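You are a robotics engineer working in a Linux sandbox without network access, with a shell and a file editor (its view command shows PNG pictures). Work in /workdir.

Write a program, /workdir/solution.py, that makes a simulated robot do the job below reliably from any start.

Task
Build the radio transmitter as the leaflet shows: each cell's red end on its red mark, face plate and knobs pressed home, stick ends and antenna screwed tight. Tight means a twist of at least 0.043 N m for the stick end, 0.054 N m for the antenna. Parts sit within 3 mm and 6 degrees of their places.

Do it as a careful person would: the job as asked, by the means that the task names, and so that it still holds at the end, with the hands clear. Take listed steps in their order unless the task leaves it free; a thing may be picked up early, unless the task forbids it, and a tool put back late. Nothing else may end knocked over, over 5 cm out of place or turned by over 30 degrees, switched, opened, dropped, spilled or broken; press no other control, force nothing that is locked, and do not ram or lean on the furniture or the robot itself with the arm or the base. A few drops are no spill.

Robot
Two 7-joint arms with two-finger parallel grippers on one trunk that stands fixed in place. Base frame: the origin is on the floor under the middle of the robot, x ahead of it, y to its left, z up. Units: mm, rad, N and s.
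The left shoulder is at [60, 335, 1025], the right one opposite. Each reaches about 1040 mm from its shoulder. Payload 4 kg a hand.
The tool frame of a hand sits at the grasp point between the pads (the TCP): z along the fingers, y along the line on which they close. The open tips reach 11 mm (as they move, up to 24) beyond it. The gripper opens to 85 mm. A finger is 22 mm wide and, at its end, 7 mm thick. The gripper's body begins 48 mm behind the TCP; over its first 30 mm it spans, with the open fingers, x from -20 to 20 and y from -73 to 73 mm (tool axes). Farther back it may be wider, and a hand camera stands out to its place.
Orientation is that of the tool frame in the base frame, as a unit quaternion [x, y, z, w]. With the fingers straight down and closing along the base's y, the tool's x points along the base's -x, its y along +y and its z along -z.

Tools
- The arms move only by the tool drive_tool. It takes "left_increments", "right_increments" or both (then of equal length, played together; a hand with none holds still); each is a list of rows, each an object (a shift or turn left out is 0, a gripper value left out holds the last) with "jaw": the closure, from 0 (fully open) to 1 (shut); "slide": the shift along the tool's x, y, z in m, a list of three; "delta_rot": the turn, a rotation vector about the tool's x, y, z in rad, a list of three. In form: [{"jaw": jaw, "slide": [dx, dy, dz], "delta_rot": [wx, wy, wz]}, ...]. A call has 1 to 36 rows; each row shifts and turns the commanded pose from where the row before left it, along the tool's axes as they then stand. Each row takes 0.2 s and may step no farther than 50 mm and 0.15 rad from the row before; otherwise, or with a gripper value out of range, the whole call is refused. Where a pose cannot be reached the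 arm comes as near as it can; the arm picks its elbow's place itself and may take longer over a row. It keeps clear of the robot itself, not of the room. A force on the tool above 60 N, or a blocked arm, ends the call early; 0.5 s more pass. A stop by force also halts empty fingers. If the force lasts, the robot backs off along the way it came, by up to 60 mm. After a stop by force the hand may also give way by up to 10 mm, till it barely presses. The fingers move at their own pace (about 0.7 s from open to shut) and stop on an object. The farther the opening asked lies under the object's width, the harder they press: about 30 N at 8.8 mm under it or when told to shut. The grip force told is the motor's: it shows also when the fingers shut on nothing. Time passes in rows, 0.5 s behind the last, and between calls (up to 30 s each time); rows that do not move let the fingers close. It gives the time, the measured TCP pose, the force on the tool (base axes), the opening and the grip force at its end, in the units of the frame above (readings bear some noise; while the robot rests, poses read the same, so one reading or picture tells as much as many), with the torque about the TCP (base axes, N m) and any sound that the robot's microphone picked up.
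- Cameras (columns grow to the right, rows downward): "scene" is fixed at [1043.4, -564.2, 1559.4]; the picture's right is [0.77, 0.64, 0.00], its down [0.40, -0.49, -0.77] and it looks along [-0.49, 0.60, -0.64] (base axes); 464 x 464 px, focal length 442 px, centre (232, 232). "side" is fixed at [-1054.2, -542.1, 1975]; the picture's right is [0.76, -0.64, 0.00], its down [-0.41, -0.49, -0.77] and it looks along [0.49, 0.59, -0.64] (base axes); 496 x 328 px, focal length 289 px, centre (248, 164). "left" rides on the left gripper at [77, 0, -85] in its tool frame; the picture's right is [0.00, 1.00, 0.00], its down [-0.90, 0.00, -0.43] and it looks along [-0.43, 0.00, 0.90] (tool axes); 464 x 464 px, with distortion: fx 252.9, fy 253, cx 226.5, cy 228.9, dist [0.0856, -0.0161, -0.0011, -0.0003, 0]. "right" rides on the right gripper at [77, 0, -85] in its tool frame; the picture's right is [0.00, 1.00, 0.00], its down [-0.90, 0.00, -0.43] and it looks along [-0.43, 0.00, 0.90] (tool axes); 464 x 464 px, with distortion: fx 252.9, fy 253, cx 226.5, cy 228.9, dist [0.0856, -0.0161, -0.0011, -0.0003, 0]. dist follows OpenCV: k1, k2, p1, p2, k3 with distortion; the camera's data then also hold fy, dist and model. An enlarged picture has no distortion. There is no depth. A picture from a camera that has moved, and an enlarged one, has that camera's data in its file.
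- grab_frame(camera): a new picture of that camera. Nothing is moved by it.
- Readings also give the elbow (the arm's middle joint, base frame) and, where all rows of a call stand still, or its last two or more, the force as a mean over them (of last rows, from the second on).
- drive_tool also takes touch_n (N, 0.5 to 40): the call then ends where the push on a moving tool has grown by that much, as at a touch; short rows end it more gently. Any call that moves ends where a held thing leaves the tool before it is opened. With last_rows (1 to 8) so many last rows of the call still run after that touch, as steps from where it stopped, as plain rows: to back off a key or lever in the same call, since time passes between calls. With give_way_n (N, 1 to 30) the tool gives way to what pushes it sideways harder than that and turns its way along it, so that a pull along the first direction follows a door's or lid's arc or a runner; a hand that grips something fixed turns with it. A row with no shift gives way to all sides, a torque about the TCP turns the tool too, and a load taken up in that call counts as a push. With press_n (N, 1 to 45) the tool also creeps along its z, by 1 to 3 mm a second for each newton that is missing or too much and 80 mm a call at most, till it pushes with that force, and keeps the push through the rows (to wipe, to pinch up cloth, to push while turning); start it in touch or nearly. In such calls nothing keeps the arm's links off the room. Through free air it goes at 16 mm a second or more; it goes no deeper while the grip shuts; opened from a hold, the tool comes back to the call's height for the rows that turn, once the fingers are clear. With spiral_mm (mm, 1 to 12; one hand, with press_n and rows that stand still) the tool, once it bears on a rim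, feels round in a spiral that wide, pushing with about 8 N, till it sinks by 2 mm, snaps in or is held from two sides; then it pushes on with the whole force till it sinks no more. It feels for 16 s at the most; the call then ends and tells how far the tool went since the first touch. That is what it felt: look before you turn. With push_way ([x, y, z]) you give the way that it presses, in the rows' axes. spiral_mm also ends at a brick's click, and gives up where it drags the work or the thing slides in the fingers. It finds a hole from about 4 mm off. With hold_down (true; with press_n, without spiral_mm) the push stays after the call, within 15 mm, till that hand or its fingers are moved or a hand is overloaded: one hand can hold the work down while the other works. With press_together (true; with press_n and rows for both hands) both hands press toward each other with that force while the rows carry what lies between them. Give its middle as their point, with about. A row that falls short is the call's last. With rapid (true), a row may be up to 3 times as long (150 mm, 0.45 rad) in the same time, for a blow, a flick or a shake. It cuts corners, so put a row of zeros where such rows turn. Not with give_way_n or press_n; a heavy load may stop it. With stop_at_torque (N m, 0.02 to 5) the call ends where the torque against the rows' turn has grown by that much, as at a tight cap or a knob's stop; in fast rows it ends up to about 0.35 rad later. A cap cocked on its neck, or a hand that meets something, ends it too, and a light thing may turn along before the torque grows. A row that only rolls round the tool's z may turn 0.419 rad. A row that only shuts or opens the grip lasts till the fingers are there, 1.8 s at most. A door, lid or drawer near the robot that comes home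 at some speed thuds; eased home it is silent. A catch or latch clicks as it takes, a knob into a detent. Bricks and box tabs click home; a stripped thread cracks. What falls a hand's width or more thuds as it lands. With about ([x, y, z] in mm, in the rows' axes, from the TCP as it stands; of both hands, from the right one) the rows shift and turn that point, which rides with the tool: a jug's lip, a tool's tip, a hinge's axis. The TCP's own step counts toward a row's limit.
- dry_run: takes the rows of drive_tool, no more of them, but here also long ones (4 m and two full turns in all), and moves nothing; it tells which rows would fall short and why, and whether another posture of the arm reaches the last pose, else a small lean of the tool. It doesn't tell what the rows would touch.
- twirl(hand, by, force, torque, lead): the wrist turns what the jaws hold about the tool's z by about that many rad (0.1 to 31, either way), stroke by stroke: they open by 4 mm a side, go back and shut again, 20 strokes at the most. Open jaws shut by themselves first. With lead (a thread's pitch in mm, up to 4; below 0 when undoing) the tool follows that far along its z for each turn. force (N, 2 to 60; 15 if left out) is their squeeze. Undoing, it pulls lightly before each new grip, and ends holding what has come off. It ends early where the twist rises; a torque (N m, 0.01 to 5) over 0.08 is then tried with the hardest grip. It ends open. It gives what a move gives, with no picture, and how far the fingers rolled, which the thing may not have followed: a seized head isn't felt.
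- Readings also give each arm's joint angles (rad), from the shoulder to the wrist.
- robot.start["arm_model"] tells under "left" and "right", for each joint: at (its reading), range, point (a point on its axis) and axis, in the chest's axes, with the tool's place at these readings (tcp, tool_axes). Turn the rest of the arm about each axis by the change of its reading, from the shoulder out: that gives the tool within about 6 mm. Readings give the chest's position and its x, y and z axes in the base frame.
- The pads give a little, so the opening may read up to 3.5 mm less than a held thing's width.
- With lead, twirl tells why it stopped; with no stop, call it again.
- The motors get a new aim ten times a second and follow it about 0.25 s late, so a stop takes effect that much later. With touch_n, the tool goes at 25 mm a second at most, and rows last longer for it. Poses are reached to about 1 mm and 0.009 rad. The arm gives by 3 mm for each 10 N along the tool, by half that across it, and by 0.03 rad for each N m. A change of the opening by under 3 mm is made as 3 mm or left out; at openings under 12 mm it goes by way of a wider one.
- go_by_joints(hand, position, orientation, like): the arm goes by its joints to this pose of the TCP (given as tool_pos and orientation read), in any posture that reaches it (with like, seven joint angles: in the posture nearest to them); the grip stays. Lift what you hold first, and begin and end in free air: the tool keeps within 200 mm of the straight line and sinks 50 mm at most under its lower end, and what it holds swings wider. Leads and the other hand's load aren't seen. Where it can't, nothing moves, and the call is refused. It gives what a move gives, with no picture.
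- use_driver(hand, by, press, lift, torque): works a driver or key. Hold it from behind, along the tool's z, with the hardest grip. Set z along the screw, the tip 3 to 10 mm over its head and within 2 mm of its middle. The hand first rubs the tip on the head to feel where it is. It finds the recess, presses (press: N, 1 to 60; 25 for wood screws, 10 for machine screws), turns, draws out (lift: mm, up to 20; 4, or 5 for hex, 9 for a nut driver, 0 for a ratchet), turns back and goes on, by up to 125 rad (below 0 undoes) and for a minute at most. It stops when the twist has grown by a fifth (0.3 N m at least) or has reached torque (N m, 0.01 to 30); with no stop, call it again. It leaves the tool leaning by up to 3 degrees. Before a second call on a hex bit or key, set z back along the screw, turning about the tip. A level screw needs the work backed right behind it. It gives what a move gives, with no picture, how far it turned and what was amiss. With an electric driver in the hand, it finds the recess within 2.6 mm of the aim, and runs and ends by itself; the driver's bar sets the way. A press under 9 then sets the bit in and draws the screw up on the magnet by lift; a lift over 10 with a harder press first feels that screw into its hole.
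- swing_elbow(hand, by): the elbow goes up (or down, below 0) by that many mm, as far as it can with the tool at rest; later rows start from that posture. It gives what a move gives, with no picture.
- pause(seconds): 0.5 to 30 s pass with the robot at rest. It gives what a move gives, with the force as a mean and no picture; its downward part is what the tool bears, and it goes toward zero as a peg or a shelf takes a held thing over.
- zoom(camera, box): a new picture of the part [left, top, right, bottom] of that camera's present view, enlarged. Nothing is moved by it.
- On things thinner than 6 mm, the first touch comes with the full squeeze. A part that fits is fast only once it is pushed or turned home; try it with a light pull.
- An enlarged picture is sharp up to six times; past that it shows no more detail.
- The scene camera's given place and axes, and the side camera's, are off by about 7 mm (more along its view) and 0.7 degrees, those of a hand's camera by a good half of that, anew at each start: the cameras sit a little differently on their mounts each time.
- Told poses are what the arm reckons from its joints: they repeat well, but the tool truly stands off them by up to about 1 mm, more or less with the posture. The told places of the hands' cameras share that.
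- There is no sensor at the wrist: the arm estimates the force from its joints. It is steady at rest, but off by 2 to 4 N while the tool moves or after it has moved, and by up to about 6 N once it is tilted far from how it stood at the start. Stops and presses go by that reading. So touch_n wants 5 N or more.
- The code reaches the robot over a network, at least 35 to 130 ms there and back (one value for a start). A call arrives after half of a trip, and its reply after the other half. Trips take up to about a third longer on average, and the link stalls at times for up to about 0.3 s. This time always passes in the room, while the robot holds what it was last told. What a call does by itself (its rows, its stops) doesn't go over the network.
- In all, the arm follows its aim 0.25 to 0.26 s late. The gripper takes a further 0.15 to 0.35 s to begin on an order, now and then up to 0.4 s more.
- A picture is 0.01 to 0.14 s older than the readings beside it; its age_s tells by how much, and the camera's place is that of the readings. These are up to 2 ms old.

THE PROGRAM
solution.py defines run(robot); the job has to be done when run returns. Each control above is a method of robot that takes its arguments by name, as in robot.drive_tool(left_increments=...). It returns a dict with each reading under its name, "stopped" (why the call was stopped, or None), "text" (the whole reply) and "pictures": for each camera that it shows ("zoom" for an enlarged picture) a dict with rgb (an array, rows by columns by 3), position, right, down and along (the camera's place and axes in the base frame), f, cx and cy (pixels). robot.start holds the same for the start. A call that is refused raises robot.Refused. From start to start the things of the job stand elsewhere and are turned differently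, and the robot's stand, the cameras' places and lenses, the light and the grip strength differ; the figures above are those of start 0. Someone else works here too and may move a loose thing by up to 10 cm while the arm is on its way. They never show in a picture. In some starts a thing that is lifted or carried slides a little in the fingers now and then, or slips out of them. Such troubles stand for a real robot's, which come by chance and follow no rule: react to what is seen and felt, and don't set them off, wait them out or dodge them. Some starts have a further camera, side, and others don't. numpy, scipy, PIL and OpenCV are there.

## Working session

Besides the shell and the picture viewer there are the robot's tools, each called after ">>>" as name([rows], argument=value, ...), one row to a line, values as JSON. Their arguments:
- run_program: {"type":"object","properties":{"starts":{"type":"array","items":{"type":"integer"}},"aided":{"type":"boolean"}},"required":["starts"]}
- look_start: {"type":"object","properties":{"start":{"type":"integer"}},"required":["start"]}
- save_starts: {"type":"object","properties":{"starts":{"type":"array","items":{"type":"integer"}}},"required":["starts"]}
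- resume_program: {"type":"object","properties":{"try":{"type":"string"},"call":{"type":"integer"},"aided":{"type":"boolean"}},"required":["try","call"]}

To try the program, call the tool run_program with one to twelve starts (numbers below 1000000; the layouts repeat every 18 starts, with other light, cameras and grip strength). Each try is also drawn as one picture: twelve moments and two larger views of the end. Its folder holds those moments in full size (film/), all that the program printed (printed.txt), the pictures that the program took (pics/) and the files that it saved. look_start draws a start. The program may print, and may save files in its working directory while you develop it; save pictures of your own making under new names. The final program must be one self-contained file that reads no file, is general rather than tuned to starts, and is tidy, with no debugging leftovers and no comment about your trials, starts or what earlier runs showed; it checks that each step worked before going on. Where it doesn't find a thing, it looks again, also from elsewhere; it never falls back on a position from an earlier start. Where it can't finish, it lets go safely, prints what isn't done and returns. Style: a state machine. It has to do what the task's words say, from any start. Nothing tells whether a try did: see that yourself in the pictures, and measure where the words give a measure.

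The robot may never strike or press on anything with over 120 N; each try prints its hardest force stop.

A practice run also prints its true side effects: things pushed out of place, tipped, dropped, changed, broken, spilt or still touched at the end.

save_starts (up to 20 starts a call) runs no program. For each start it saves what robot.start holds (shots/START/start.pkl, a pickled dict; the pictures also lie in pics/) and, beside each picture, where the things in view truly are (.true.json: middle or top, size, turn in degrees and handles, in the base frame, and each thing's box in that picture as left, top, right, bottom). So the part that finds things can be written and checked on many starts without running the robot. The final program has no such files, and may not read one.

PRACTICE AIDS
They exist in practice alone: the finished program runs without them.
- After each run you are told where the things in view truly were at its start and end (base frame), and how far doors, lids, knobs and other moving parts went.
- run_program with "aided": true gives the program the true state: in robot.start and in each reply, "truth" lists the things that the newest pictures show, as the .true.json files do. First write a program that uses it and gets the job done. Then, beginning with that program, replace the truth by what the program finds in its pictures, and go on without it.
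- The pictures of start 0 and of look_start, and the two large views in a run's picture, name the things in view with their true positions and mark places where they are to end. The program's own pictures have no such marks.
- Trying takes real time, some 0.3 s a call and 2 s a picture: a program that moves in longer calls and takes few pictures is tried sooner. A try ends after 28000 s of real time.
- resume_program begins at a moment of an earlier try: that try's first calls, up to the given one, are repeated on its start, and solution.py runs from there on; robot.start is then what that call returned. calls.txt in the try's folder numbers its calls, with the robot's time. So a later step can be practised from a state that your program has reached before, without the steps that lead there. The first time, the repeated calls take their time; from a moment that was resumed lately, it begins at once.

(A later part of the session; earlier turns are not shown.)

```bash
cd /workdir && wc -l src/* && cat src/a_base.py src/c_product.py
```

```text
  114 src/a_base.py
  265 src/b_view.py
  166 src/c_product.py
  231 src/d_arm.py
  197 src/e_bench.py
  208 src/f_plan.py
  196 src/g_crew.py
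  448 src/h_job.py
 1825 total
"""Builds the radio transmitter with a two-armed robot.

Lengths are in mm. A pose is a 4x4 matrix. The frame of a part has its origin in the middle of the
face that is lowest once it is fitted (a cell: its minus end), with z pointing into the part.
"""
from dataclasses import dataclass
from enum import Enum, auto
from functools import cache
from itertools import product

import cv2
import numpy as np
from numpy.linalg import inv, norm
from scipy.ndimage import gaussian_filter1d, map_coordinates
from scipy.spatial.transform import Rotation

X, Y, Z = np.eye(3)


class Setback(Exception):
    """A step did not go as planned and has to be taken up again."""


# ---------------------------------------------------------------- geometry

def frame(rotation, position):
    pose = np.eye(4)
    pose[:3, :3], pose[:3, 3] = rotation, position
    return pose


def shift(*offset):
    return frame(np.eye(3), np.ravel(offset))


def spin(axis, degrees):
    return frame(cv2.Rodrigues(np.radians(degrees) * np.asarray(axis, float))[0], 0)


def nudge(vector):
    """The pose of a shift (mm) followed by a rotation vector (degrees)."""
    return frame(spin(vector[3:], 1)[:3, :3], vector[:3])


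def about(point, motion):
    return shift(point) @ motion @ shift(-np.asarray(point, float))


def moved(pose, points):
    return points @ np.swapaxes(pose[..., :3, :3], -1, -2) + pose[..., None, :3, 3]


def at(pose, point):
    return pose[..., :3, :3] @ np.asarray(point, float) + pose[..., :3, 3]


def unit(vector):
    return vector / np.maximum(norm(vector, axis=-1, keepdims=True), 1e-9)


def turn_of(pose):
    return Rotation.from_matrix(pose[:3, :3]).as_rotvec()


def angle_between(a, b):
    return np.degrees(np.arccos(np.clip((unit(a) * unit(b)).sum(-1), -1, 1)))


def swing(a, b):
    """The shortest rotation that takes the direction a to b."""
    axis = np.cross(a, b)
    return spin(unit(axis if norm(axis) > 1e-6 else np.cross(a, [0.6, 0.8, 0.01])), angle_between(a, b))


def blend(a, b, share):
    step = inv(a) @ b
    return a @ nudge(share * np.r_[step[:3, 3], np.degrees(turn_of(step))])


def line(a, b, stride=40.0, turn=0.13):
    """Poses from a (left out) to b, at most a stride and a turn (rad) apart."""
    step = inv(a) @ b
    count = int(np.ceil(max(norm(step[:3, 3]) / stride, norm(turn_of(step)) / turn, 1)))
    return [blend(a, b, (i + 1) / count) for i in range(count)]


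def wrapped(angle):
    return (angle + np.pi) % (2 * np.pi) - np.pi


def block(x, y, z, spacing):
    """Points on the skin of a box that is given by its three ranges."""
    axes = [np.linspace(low, high, int(np.ceil(abs(high - low) / spacing)) + 1) for low, high in (x, y, z)]
    points = np.array(list(product(*axes)))
    return points[np.isclose(points[:, :, None], [x, y, z]).any((1, 2))]


def corners(x, y, z):
    return np.array(list(product(x, y, z)), float)


def oblong(half_x, half_y, z, centre=(0, 0)):
    return np.c_[centre + np.array([[1, 1], [-1, 1], [-1, -1], [1, -1]]) * [half_x, half_y], np.full(4, z)]


def ring(radius, z, count=24, centre=(0, 0)):
    angles = np.arange(count) * 2 * np.pi / count
    return np.c_[centre[0] + radius * np.cos(angles), centre[1] + radius * np.sin(angles), np.full(count, z)]


def lathe(*profile, centre=(0, 0)):
    return np.vstack([ring(radius, z, 36, centre) for radius, z in profile])


# ---------------------------------------------------------------- the product

UPRIGHT, LYING, FLIPPED = np.eye(4), spin(Y, 90), spin(Y, 180)
ROUND = 24


@dataclass(eq=False)
class Kind:
    name: str
    colour: str                 # that of its first solid
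    solids: list                # convex point sets
    outlines: list
    widths: tuple               # along x, y, z; 0 where it is not to be gripped
    holds: tuple                # heights of the points that the pads may close on, the best first
    turns: int                  # how many turns about z give the same thing
    entry: float                # how far it sinks into its seat before it is fastened
    rests: tuple = (UPRIGHT, LYING)
    twins: tuple = ()           # turns that leave its silhouette about the same
    mark: Outline = None        # what tells the twins apart
    depths: tuple = (7, 4, 1.5)  # how far the finger tips may pass the point, the best first
    fastening: str = 'set'
    drop: float = 0.0           # how far over its seat it may be let go
    thread: tuple = (0, 0)      # turns to go, pitch
    flutes: tuple = None        # count, radius, lowest and highest z

    def __post_init__(self):
        self.points = np.vstack(self.solids)
        self.middle = (self.points.min(0) + self.points.max(0)) / 2
        self.size = np.ptp(self.points, axis=0).max()
        self.spare = self.thread[0] * self.thread[1]  # the thread's length
        self.skin = np.vstack([block(*zip(solid.min(0), solid.max(0)), 12) for solid in self.solids])


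@dataclass(eq=False)
class Thing:
    kind: Kind
    pose: np.ndarray
    fitted: bool = False

    @property
    def middle(self):
        return at(self.pose, self.kind.middle)

    @property
    def solids(self):
        return [moved(self.pose, solid) for solid in self.kind.solids]


def bevelled(box, bevel):
    return np.vstack([box - bevel * np.sign(box - box.mean(0)) * (1 - axis) for axis in (X, Y, Z)])


def module(name, colour, half, height, face, long_axis):
    body = corners((-half[0], half[0]), (-half[1], half[1]), (0, height))
    mark = Outline(oblong(*face, height), 'pale' if colour == 'yellow' else 'either', Z)
    return Kind(name, colour, [body], [Outline(bevelled(body, 1.1), colour), mark], (2 * half[0], 2 * half[1], height),
                (height - 4, height / 2, 4), 2, 10, rests=(UPRIGHT, spin(long_axis, 90), swing(long_axis, Z)),
                twins=tuple(spin(long_axis, turn) for turn in (90, 180, 270)), mark=mark, drop=4.5)


def knob(name, colour, look, core, radius, height):
    body = lathe((radius, 0), (radius, height))
    outlines = [Outline(body, look, rough=0.35), Outline(ring(radius, height, 36), 'either', Z, rough=0.35),
                Outline(ring(radius, 0, 36), 'either', -Z, rough=0.35)]
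    return Kind(name, colour, [body], outlines, (0, 2 * core, height), (11, 5), ROUND, 10,
                twins=(FLIPPED,), mark=Outline(ring(3.2, 0), 'either', -Z), fastening='press', drop=3)


def make_gimbal():
    dome = lathe(*[(16.3 * np.cos(angle), 27.5 + 10.7 * np.sin(angle)) for angle in np.linspace(-0.23, 1.4, 10)])
    body, stud = corners((-20.9, 20.9), (-20.9, 20.9), (0, 25)), lathe((3.9, 38), (2.3, 52))
    outlines = [Outline(bevelled(body, 1.7), 'either', keep=lambda p: p[:, 2] < 23, rough=0.3),
                Outline(oblong(20.85, 20.85, 24.2), 'either', Z), Outline(dome, 'dark'), Outline(ring(3.85, 42.3), 'pale'),
                Outline(lathe((2.3, 43), (2.3, 51)), 'pale', keep=lambda p: p[:, 2] > 46)]
    return Kind('stick gimbal', 'black', [dome, body, stud], outlines, (0, 42, 0), (20, 12), 4, 10, drop=4.5)


def make_cell():
    green, red = lathe((8.9, 0), (8.9, 53)), lathe((8.9, 53), (8.9, 63.6))
    outlines = [Outline(green, 'green', keep=lambda p: p[:, 2] < 52, rough=0.55),
                Outline(red, 'red', keep=lambda p: p[:, 2] > 54, rough=0.55)]
    return Kind('cell', 'green', [green, red], outlines, (0, 18, 0), (32.5,), ROUND, 11,
                rests=(LYING,), twins=(FLIPPED,), depths=(3, 2, 1), drop=7)


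def make_plate():
    sheet, handle = corners((-90, 90), (-85, 85), (0, 3)), corners((-8.3, 15.7), (-7, 7), (3, 21))
    outlines = [Outline(oblong(90.2, 85.2, 3), 'either', Z), Outline(oblong(15, 29, 3, (-65.2, 5)), 'dark', Z),
                Outline(oblong(10.6, 24.2, 3, (-65.2, 5)), 'pale', Z)]
    outlines += [Outline(ring(24.1, 3, 48, (30, y)), 'dark', Z) for y in (-47.1, 47.1)]
    return Kind('face plate', None, [sheet, handle], outlines, (0, 14, 0), (16,), 1, 15, rests=(UPRIGHT,),
                fastening='press')


def make_stick_end():
    body, cap = lathe((6.9, 0), (6.9, 21)), lathe((7.35, 21), (7.35, 24), (6.5, 25))
    return Kind('stick end', 'red', [body, cap], [Outline(body, 'red'), Outline(cap, 'red')], (0, 15, 25), (20, 12, 5),
                ROUND, 6, rests=(UPRIGHT, spin(Y, 87)), twins=(FLIPPED,), mark=Outline(ring(2.9, 0), 'either', -Z),
                fastening='screw', thread=(6, 0.8), flutes=(20, 6.7, 3, 17))


def make_antenna():
    rod, base = lathe((6.65, 12.5), (6.65, 42), (4.9, 85), (3, 88)), lathe((7, 0), (7, 12))
    return Kind('antenna', 'black', [rod, base], [Outline(rod, 'dark')], (0, 14, 0), (30, 44), ROUND, 8,
                twins=(FLIPPED,), fastening='screw', thread=(3, 1.0), flutes=(18, 6.8, 2, 10))


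RADIO = module('radio module', 'yellow', (20, 11), 21, (14, 8), X)
DISPLAY = module('display module', 'blue', (12.9, 26.9), 26, (10.55, 24.1), Y)
MENU_KNOB = knob('menu knob', 'orange', 'orange', 13.3, 14.3, 16)
TRIM_KNOB = knob('trim knob', 'teal', 'cool', 8, 8.65, 17)
GIMBAL, CELL, PLATE, STICK_END, ANTENNA = make_gimbal(), make_cell(), make_plate(), make_stick_end(), make_antenna()

# The frame of the case has its origin in the middle of its underside.
POCKETS = [((29.4, 0), 20.6, 11.6), ((30.2, 47), 21.6, 21.6), ((30.2, -47), 21.6, 21.6), ((-65.1, 5), 13.6, 27.6)]
BAYS = [(-21, 40), (-21, -40)]
POSTS = [(-64, -62.1), (73, 62.1), (73, -62.1)]
AERIAL = (74, 0)
FRAMES = [Outline(oblong(x + rim, y + rim, 14, centre), look, Z)
          for centre, x, y in POCKETS for rim, look in ((3.1, 'pale'), (0, 'dark'))]
CASE = [Outline(corners((-90.1, 90.1), (-85.1, 85.1), (0, 32)), 'dark', keep=lambda p: p[:, 2] > 31.7)] \
    + FRAMES + [Outline(ring(7, 30.6, 24, centre), 'pale', Z) for centre in POSTS]


def fence(half_x, half_y, thickness, top, centre=(0, 0)):
    """The tops of four walls round an oblong."""
    x, y, half = half_x + thickness / 2, half_y + thickness / 2, thickness / 2
    return [oblong(half, y + half, top, np.add(centre, (side * x, 0))) for side in (-1, 1)] \
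        + [oblong(x + half, half, top, np.add(centre, (0, side * y))) for side in (-1, 1)]


CASE_TOPS = [oblong(90, 85, 4), *fence(86, 81, 4, 32), ring(5, 36, 12, AERIAL), ring(3, 47, 12, AERIAL)] \
    + [top for centre, x, y in POCKETS for top in fence(x, y, 3, 14, centre)] \
    + [top for centre in BAYS for top in (oblong(10, 34, 10, centre), *fence(9.6, 33.5, 3, 20.5, centre))] \
    + [ring(radius, z, 12, centre) for centre in POSTS for radius, z in ((7, 31), (3, 47))]
BOARD, TABLE = oblong(145, 300, 0, (-20, 0)), -12
BOARD_TOPS = [BOARD, *fence(92, 87, 8, 12)] \
    + [oblong(20, 2, 4, (-115, y + side)) for y in (-199, -261) for side in (-11.7, 11.7)] \
    + [oblong(80, 6, 12, (25, 205 + side)) for side in (-62, 62)]


def leaflet(red_ends):
    """The seats in the leaflet's order, as kinds and poses in the case."""
    radio, *gimbals, display = (shift(*centre, 4) for centre, _, _ in POCKETS)
    cells = [shift(*bay, 19) @ spin(Z, 90 * end) @ LYING @ shift(0, 0, -32.5) for bay, end in zip(BAYS, red_ends)]
    return [(RADIO, radio), *((GIMBAL, pose) for pose in gimbals), *((CELL, pose) for pose in cells),
            (DISPLAY, display), (PLATE, shift(0, 0, 32)), *((STICK_END, pose @ shift(0, 0, 42)) for pose in gimbals),
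            *((kind, shift(*post, 37)) for kind, post in zip((MENU_KNOB, TRIM_KNOB, TRIM_KNOB), POSTS)),
            (ANTENNA, shift(*AERIAL, 36))]


def finger_patches(width):
    """The light side of each finger's pad holder: its long edges, its front and its rear."""
    front, sideways = tip_length(width) - 4.2, LYING[:3, :3].T
    patches = []
    for side in (-1, 1):
        y = side * (width / 2 + 4.07)
        patches += [Outline(oblong(15, 2.54, 11, (16 - front, y)) @ sideways, 'pale', X,
                            lambda p: abs(p[:, 2] - front + 16) < 14.9),
                    Outline(oblong(0.2, 2.5, 11, (0.2 - front, y - 0.9 * side)) @ sideways, 'either', X,
                            lambda p: p[:, 2] > front - 0.01),
                    Outline(oblong(0.2, 2, 11, (33.7 - front, y)) @ sideways, 'either', X,
                            lambda p: p[:, 2] < front - 33.89)]
    return patches
```

```bash
cd /workdir && cat src/h_job.py
```

```text
# ---------------------------------------------------------------- the job

PATIENCE = 14  # moves and setbacks that one step may take
# spots of the board to look from, and whether to look into the case and off the board too
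SURVEY_SPOTS = [((-135 if i % 2 else -70, y), False) for i, y in enumerate((220, 110, 0, -110, -220, -220, -110, 0, 110, 220))] \
    + [((x, side * y), True) for x, side in ((-30, -1), (-200, 1)) for y in (-290, -145, 0, 145, 290)]
SMALL_KINDS = (GIMBAL, ANTENNA, CELL, DISPLAY, RADIO, MENU_KNOB, STICK_END, TRIM_KNOB)


class State(Enum):
    CALIBRATE = auto()
    CHOOSE = auto()
    SURVEY = auto()
    INSPECT = auto()
    PLAN = auto()
    PICK = auto()
    CARRY = auto()
    SET_DOWN = auto()
    INSERT = auto()
    PRESS = auto()
    SCREW = auto()
    TEST = auto()
    CHECK = auto()
    REVIEW = auto()
    RECOVER = auto()
    FINISH = auto()
    DONE = auto()


@dataclass(eq=False)
class Step:
    """A step of the leaflet: a kind of part, its seat in the case, and how far the work on it has come."""
    kind: Kind
    seat: np.ndarray
    thing: Thing = None
    turns: float = 0.0  # that are left to screw
    fastened: bool = False
    tries: int = 0

    @property
    def done(self):
        return self.thing is not None and self.thing.fitted


def deviation(thing, seat):
    """How far the thing stands beside and over its seat, and by how many degrees it is turned from it."""
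    kind = thing.kind
    way = thing.middle - at(seat, kind.middle)
    if kind.turns == ROUND:
        angle = angle_between(thing.pose[:3, 2], seat[:3, 2])
    else:
        angle = min(np.degrees(norm(turn_of(inv(pose) @ thing.pose))) for pose in variants(kind, seat))
    return norm(way[:2]), way[2], angle


def frame_size(kind):
    """The side of a picture that shows this kind with some room round it."""
    return 1.3 * kind.size + 45


class Job:
    def __init__(self, robot):
        self.robot, self.crew = robot, Crew(robot)
        self.steps, self.step, self.move, self.target = [], Step(None, None), None, None
        self.failures, self.lost = [], []  # tool poses that did not work; things that were not where they seemed
        self.reviewed = False

    @property
    def bench(self):
        return self.crew.bench

    @property
    def seat(self):
        return self.bench.case @ self.step.seat

    def planner(self, thing):
        return Planner(self.crew.arms, self.bench, thing)

    def run(self):
        state = State.CALIBRATE
        while state is not State.DONE:
            try:
                state = getattr(self, state.name.lower())()
            except (Setback, ValueError, self.robot.Refused) as setback:
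                print(f'{state.name.lower()}: {setback}')
                self.step.tries += 1
                state = State.RECOVER if self.step.tries <= PATIENCE else State.FINISH

    # ------------------------------------------------------------ finding out

    def calibrate(self):
        views = self.crew.calibrate()
        self.steps = [Step(kind, seat) for kind, seat in leaflet(red_ends(views, self.bench.case))]
        return State.CHOOSE

    def choose(self):
        step = next((step for step in self.steps if not step.done), None)
        if not self.reviewed and (step is None or step.kind is PLATE):
            return State.REVIEW
        if step is None:
            return State.FINISH
        if step is not self.step:
            self.step, self.failures = step, []
        if step.thing not in self.bench.things:
            loose = [thing for thing in self.bench.things if thing.kind is step.kind and not thing.fitted]
            if not loose:
                return State.SURVEY
            step.thing = min(loose, key=lambda thing: norm(thing.middle - self.seat[:3, 3]))
        return State.INSPECT

    def missing(self, kind):
        return sum(step.kind is kind for step in self.steps) > sum(thing.kind is kind for thing in self.bench.things)

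    def lose(self, thing):
        """The thing is not where it was, so nothing is known any more of those that lie loose."""
        self.lost.append(thing)
        self.bench.things = [other for other in self.bench.things if other.fitted]
        raise Setback(f'the {thing.kind.name} is not where it was')

    def survey(self):
        for spot, thorough in SURVEY_SPOTS:
            if any(self.missing(step.kind) for step in self.steps):
                view = self.crew.overview(spot)
                if self.missing(PLATE):
                    self.find_plate(view)
                for kind in SMALL_KINDS:
                    for point in self.bench.leads(view, kind, thorough):
                        if self.missing(kind):
                            self.follow_lead(view.arm, kind, point)
        if not any(thing.kind is self.step.kind and not thing.fitted for thing in self.bench.things):
            self.step.tries += 3
            raise Setback(f'the {self.step.kind.name} is not to be seen')
        return State.CHOOSE

    def find_plate(self, view):
        score, pose = max((search(view, PLATE.outlines[1:], self.bench.case[2, 3] + height) for height in range(-12, 49, 12)),
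                          key=lambda found: found[0])
        if score > FOUND:
            self.bench.things.append(Thing(PLATE, fit([view], PLATE.outlines, pose, (3, 3, 3, 2, 2, 3))[0]))

    def follow_lead(self, arm, kind, point):
        """Takes note of a thing of this kind near the point, if a closer look shows one that could be there."""
        bench = self.bench
        view, floor = arm.picture(point, frame_size(kind)), bench.floor()
        score, thing = bench.recognise([view], kind, point, floor)[0]
        shown = view.shows(moved(inv(view.camera) @ thing.pose, kind.skin)).mean()
        doubt = 0.15 * sum(other.kind is kind and norm(other.middle - thing.middle) < 20 for other in self.lost)
        if score * shown ** 2 > SURE + min(doubt, 0.3) and bench.clearance(floor, thing.pose, (kind.points + kind.middle) / 2) > -6 \
                and all(norm(thing.middle - other.middle) > 10 for other in bench.things):
            bench.things.append(thing)

    def inspect(self):
        """Finds just how the part lies, from two sides, and from more while it may be the other way round."""
        thing, crew = self.step.thing, self.crew
        kind, point, floor = thing.kind, thing.middle, self.bench.floor(thing)
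        size = frame_size(kind)
        first = crew.look(point, slanted(14), size)
        if first is None:
            self.lose(thing)
        others = np.vstack([slanted(14), slanted(28)])
        others = others[angle_between(others, point - first.camera[:3, 3]) > 25]
        views = [view for view in (first, crew.look(point, others, size, arms=[first.arm])) if view]
        ways = self.bench.weigh(views, thing, floor)
        if ways[0][0] < 0.9:
            ways = max(ways, self.bench.recognise(views, kind, point, floor), key=lambda found: found[0][0])
        if ways[0][0] < SURE:
            self.lose(thing)
        for facing in [way.pose[:3, :3] @ kind.mark.facing for _, way in ways if kind.mark]:
            if len(ways) > 1 and abs(facing[2]) < 0.7:
                directions = np.vstack([slanted(45, 16), slanted(58, 16)])
                view = crew.look(point, directions[unit(directions) @ facing < -0.6], size, 210, [first.arm])
                views += [view] * bool(view)
                ways = self.bench.weigh(views, ways[0][1], floor)
        thing.pose = ways[0][1].pose
        return State.PLAN

    def plan(self):
        step = self.step
        kind, (beside, over, angle) = step.kind, deviation(step.thing, self.seat)
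        if beside < 2.5 and angle < 5 and (over < 0.45 * kind.entry if kind.fastening == 'set' else step.fastened and over < 2.5):
            return self.accept()
        step.tries += 1
        if step.tries > PATIENCE:
            return State.FINISH
        if beside < 2.5 and angle < 5 and over < kind.spare + 0.5 * kind.entry and kind.fastening != 'set':
            return State[kind.fastening.upper()]
        self.move = next_move(self.crew.arms, self.bench, step.thing, self.seat, self.failures)
        return State.PICK

    def locate_case(self, view):
        """Follows the case, which may slide a little in its nest; the fitted plate stands for it."""
        crew, bench = self.crew, self.bench
        plate = next((thing for thing in bench.things if thing.kind is PLATE and thing.fitted), None)
        outlines, base = (PLATE.outlines, plate.pose) if plate else (CASE, bench.case)
        load = crew.load and Thing(crew.load.kind, view.tool @ crew.hold)
        heights = widened(bench.heights([thing for thing in bench.things if thing is not crew.load]), 2)
        pose, support = refit(view, outlines, base, IN_NEST, bench.sight(heights, load))
        if support > 0.45:
            bench.move_case(pose @ inv(base))

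    def locate_load(self, view):
        """Finds how the thing sits in the fingers, in which it may have slid or turned."""
        crew = self.crew
        kind, middle = crew.load.kind, at(crew.hold, crew.load.kind.middle)

        def attempt(x, z, turn):
            guess = view.tool @ shift(x, 0, z) @ about(middle, spin(Y, turn)) @ crew.hold
            return fit([view], kind.outlines, guess, IN_HAND, axes=view.tool, shows=lambda _, local: view.shows(local, True))

        pose, support = attempt(0, 0, 0)
        if support < SURE:
            others = (attempt(*slip) for slip in product((-5, 0, 5), (0, 5), (-12, 0, 12)))
            pose, support = max((pose, support + 0.15), *others, key=lambda found: found[1])
        if support < 0.55:
            raise Setback(f'the {kind.name} does not sit in the fingers as it should')
        crew.hold = inv(view.tool) @ pose

    # ------------------------------------------------------------ handling

    def pick(self):
        move, crew = self.move, self.crew
        arm, thing, kind = move.arm, move.thing, move.thing.kind
        self.target = inv(self.bench.case) @ move.put @ inv(move.take) @ thing.pose
        if kind is PLATE:
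            crew.stand_off(arm, move.put, 80)
            self.locate_case(arm.picture(self.seat[:3, 3], 230))
        crew.stand_off(arm, move.take, 45)
        view = arm.picture(thing.middle, frame_size(kind))
        pose, support = refit(view, kind.outlines, thing.pose, NEARBY, self.bench.sight(self.bench.floor(thing)))
        if support < 0.5:
            self.failures.append(move.take)
            self.lose(thing)
        move.take, thing.pose = pose @ inv(thing.pose) @ move.take, pose
        hover, opening = self.planner(thing).hover(pose, move.take, move.width), move.width + 2 * move.gap
        crew.travel(arm, hover, opening)
        arm.go(move.take, 4, touch_n=7)
        if arm.pose[2, 3] < move.take[2, 3] + 3.5:
            arm.grip(0)
        if not arm.holds(move.width) or arm.width > opening - 2:
            self.failures.append(move.take)
            arm.follow([opening + 3] + line(arm.aim, hover))
            raise Setback(f'the fingers did not close on the {kind.name}')
        error = (inv(arm.pose) @ move.take)[:3, 3]
        crew.load, crew.hold = thing, shift(error * [1, 0, 1]) @ inv(move.take) @ pose
        self.step.fastened = False
        arm.go(hover, 12)
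        return State.CARRY

    def put_pose(self):
        """The tool pose that brings the held thing to where it is meant to go."""
        return self.bench.case @ self.target @ inv(self.crew.hold)

    def carry(self):
        """Takes the thing over its place, and corrects for what the camera shows there."""
        move, crew = self.move, self.crew
        arm, kind, planner = move.arm, move.thing.kind, self.planner(move.thing)

        def hover():
            return planner.hover(self.bench.case @ self.target, self.put_pose(), move.width)

        crew.travel(arm, hover())
        for _ in range(4):
            view = arm.picture(at(arm.pose @ crew.hold, kind.middle), max(frame_size(kind), 125))
            self.locate_load(view)
            if move.to_seat and kind is not PLATE:
                self.locate_case(view)
            move.rise, room = self.planner(move.thing).margins(self.put_pose(), move.width, 1, kind.drop)
            if move.rise > kind.drop + 2 or room < 0:
                raise Setback(f'the {kind.name} has slid too far in the fingers')
            change = inv(arm.pose) @ hover()
            arm.go(hover(), 15)
            if norm(change[:3, 3]) < 3.5 and norm(turn_of(change)) < 0.06:
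                break
        return State.INSERT if move.to_seat else State.SET_DOWN

    def let_go(self, gap):
        crew, move = self.crew, self.move
        arm, thing = move.arm, move.thing
        thing.pose, crew.load = arm.pose @ crew.hold, None
        arm.release(move.width + 2 * gap)
        arm.go(self.planner(thing).hover(thing.pose, arm.aim, move.width), 15)

    def lower(self, tool):
        """Sets the held thing down by feel, at about this tool pose."""
        self.move.arm.go(shift(0, 0, 10) @ tool, 4, touch_n=7) or self.move.arm.go(shift(0, 0, -1) @ tool, 1.5, touch_n=5)
        self.let_go(self.move.gap)

    def set_down(self):
        self.lower(self.put_pose())
        self.failures = []
        return State.INSPECT

    def insert(self):
        move, arm, kind = self.move, self.move.arm, self.step.kind
        level = shift(0, 0, kind.spare) @ self.put_pose()
        arm.heard, self.reviewed = '', False

        def entered():
            return 'snap' in arm.heard or arm.pose[2, 3] - level[2, 3] < max(0.55 * kind.entry, move.rise + 1.5)

        arm.settle(shift(0, 0, kind.entry + 4) @ level)
        arm.go(shift(0, 0, move.rise - 0.5) @ level, 1.5, touch_n=6)
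        if not entered():
            arm.press(8)
        if not entered():
            arm.press(12, spiral_mm=4)
        if not arm.holds(move.width):
            raise Setback(f'the {kind.name} has left the fingers')
        if not entered():
            self.failures.append(move.take)
            arm.go(shift(0, 0, 15) @ arm.aim, 8)
            raise Setback(f'the {kind.name} does not go in')
        sunk = level[2, 3] + move.rise - arm.pose[2, 3]
        if move.rise and sunk > 1.2:
            arm.go(shift(0, 0, sunk) @ arm.aim)
        self.step.turns = kind.thread[0]
        self.step.fastened = kind.fastening == 'set' or (kind.fastening == 'press' and arm.snaps_under(16, 22))
        self.let_go(RELEASE_GAP)
        return State.CHECK if self.step.fastened else State[kind.fastening.upper()]

    def press(self):
        """Presses the part home with the shut finger tips."""
        step = self.step
        arm, tool = self.planner(step.thing).push(self.seat)
        self.crew.travel(arm, shift(0, 0, 16) @ tool, 10)
        arm.grip(0)
        arm.heard = ''
        arm.go(shift(0, 0, -5) @ tool, 2, touch_n=6)
        step.fastened = arm.snaps_under(26, 36) or abs(arm.pose[2, 3] - tool[2, 3]) < 1.5
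        arm.go(shift(0, 0, 25) @ tool, 10)
        if not step.fastened:
            raise Setback(f'the {step.kind.name} does not snap in')
        return State.CHECK

    def screw(self):
        """Turns the part down its thread and somewhat farther; once it is tight, the pads slip on it."""
        arm, tool, angle = self.planner(self.step.thing).stroke(self.seat)
        self.turn(arm, tool, angle, int(np.ceil((self.step.turns + 0.5) * 360 / angle)))
        return State.TEST

    def turn(self, arm, tool, angle, count):
        """Makes so many clockwise strokes from this tool pose; the first ones press the part onto its thread."""
        step, bench, kind = self.step, self.bench, self.step.kind
        pitch, width = kind.thread[1], kind.widths[1]
        hover = self.planner(step.thing).hover(shift(0, 0, kind.spare) @ self.seat, tool, width)
        tool = inv(self.seat) @ tool
        self.crew.travel(arm, hover, width + 8)
        self.locate_case(arm.picture(step.thing.middle, 150))
        for stroke in range(count):
            arc = [self.seat @ shift(0, 0, step.turns * pitch) @ spin(Z, -turn) @ tool
                   for turn in np.linspace(0, angle, int(angle / 8) + 2)]
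            if stroke == 0 and arm.go(arc[0], 3, touch_n=7) and arm.pose[2, 3] > arc[0][2, 3] + 3:
                raise Setback(f'the fingers do not get round the {kind.name}')
            if stroke < 3 and step.turns:
                arm.follow([arc[0], 0])
                arm.press(4, arc[1:])
            else:
                arm.follow([arc[0], 0] + arc[1:])
            gripped = arm.holds(width)
            arm.follow([width + 8] + arc[-2::-1])
            if not gripped:
                raise Setback(f'the {kind.name} is not between the fingers')
            step.turns = max(step.turns - angle / 360, 0)
        arm.go(hover, 15)

    def test(self):
        """The part is tight if its flutes stay where they are through a stroke that would put them out of step."""
        step, crew, kind = self.step, self.crew, self.step.kind
        step.thing.pose = self.seat
        arm, tool, angle = self.planner(step.thing).stroke(self.seat)
        pitch, point = 360 / kind.flutes[0], at(self.seat, [0, 0, 10])
        viewpoint = crew.viewpoint(point, np.vstack([slanted(45, 12), slanted(55, 12)]), 190, [arm])
        if viewpoint is None:
            raise Setback(f'the {kind.name} cannot be seen from the side')

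        def pattern():
            crew.travel(*viewpoint, OPEN)
            return flute_pattern(arm.picture(point, 70), kind, self.seat)

        before = pattern()
        self.turn(arm, tool, (angle // pitch - 1 / 3) * pitch, 1)
        step.fastened = pattern() @ before > 0.3
        if not step.fastened:
            step.turns = 1.0
            raise Setback(f'the {kind.name} is not tight yet')
        return State.CHECK

    # ------------------------------------------------------------ making sure

    def seated(self, view, step):
        """Whether the picture shows the step's part in its seat, the right way round."""
        seat = self.bench.case @ step.seat
        pose, support = refit(view, step.kind.outlines, seat, IN_SEAT, self.bench.sight(self.bench.floor(step.thing)))
        found = Thing(step.kind, pose)
        beside, over, angle = deviation(found, seat)
        return support > 0.6 and np.hypot(beside, over) < 2.5 and angle < 5 and mark_evidence([view], found) >= 0

    def accept(self):
        self.step.thing.pose, self.step.thing.fitted = self.seat, True
        return State.CHOOSE

    def check(self):
        kind = self.step.kind
        self.step.thing.pose = self.seat
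        view = self.crew.look(self.step.thing.middle, slanted(25), frame_size(kind), 210, [self.crew.busy])
        if view is None or not self.seated(view, self.step):
            raise Setback(f'the {kind.name} does not seem to be in its place')
        return self.accept()

    def review(self):
        """Looks over the inner parts before the plate hides them, and over the outer ones at the end."""
        self.reviewed = True
        plate = next(i for i, step in enumerate(self.steps) if step.kind is PLATE)
        view = self.crew.look(at(self.bench.case, [0, 0, 25]), slanted(12), 240, 300)
        if view:
            self.locate_case(view)
            steps = self.steps[plate:] if self.steps[plate].done else self.steps[:plate]
            for step in [step for step in steps if not self.seated(view, step)]:
                step.thing.fitted = False
        return State.CHOOSE

    def recover(self):
        """Puts back what the hand still holds, and takes the step up again."""
        crew, move = self.crew, self.move
        if crew.load:
            move.arm.grip(0)
            if not move.arm.holds(move.width):
                crew.load = None
                self.lose(move.thing)
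            crew.travel(move.arm, self.planner(move.thing).hover(move.thing.pose, move.take, move.width))
            self.lower(move.take)
        return State.CHOOSE if self.steps else State.CALIBRATE

    def finish(self):
        """Lets go of all, clears the hands away, and tells what is not done."""
        crew = self.crew
        for action in (self.recover, crew.put_down, crew.withdraw):
            try:
                action()
            except (Setback, ValueError, self.robot.Refused) as setback:
                print(f'finish: {setback}')
        undone = [step.kind.name for step in self.steps if not step.done] if self.steps else ['all parts']
        print('Not fitted: ' + ', '.join(undone) if undone else 'The transmitter is built.')
        return State.DONE


def run(robot):
    Job(robot).run()
```

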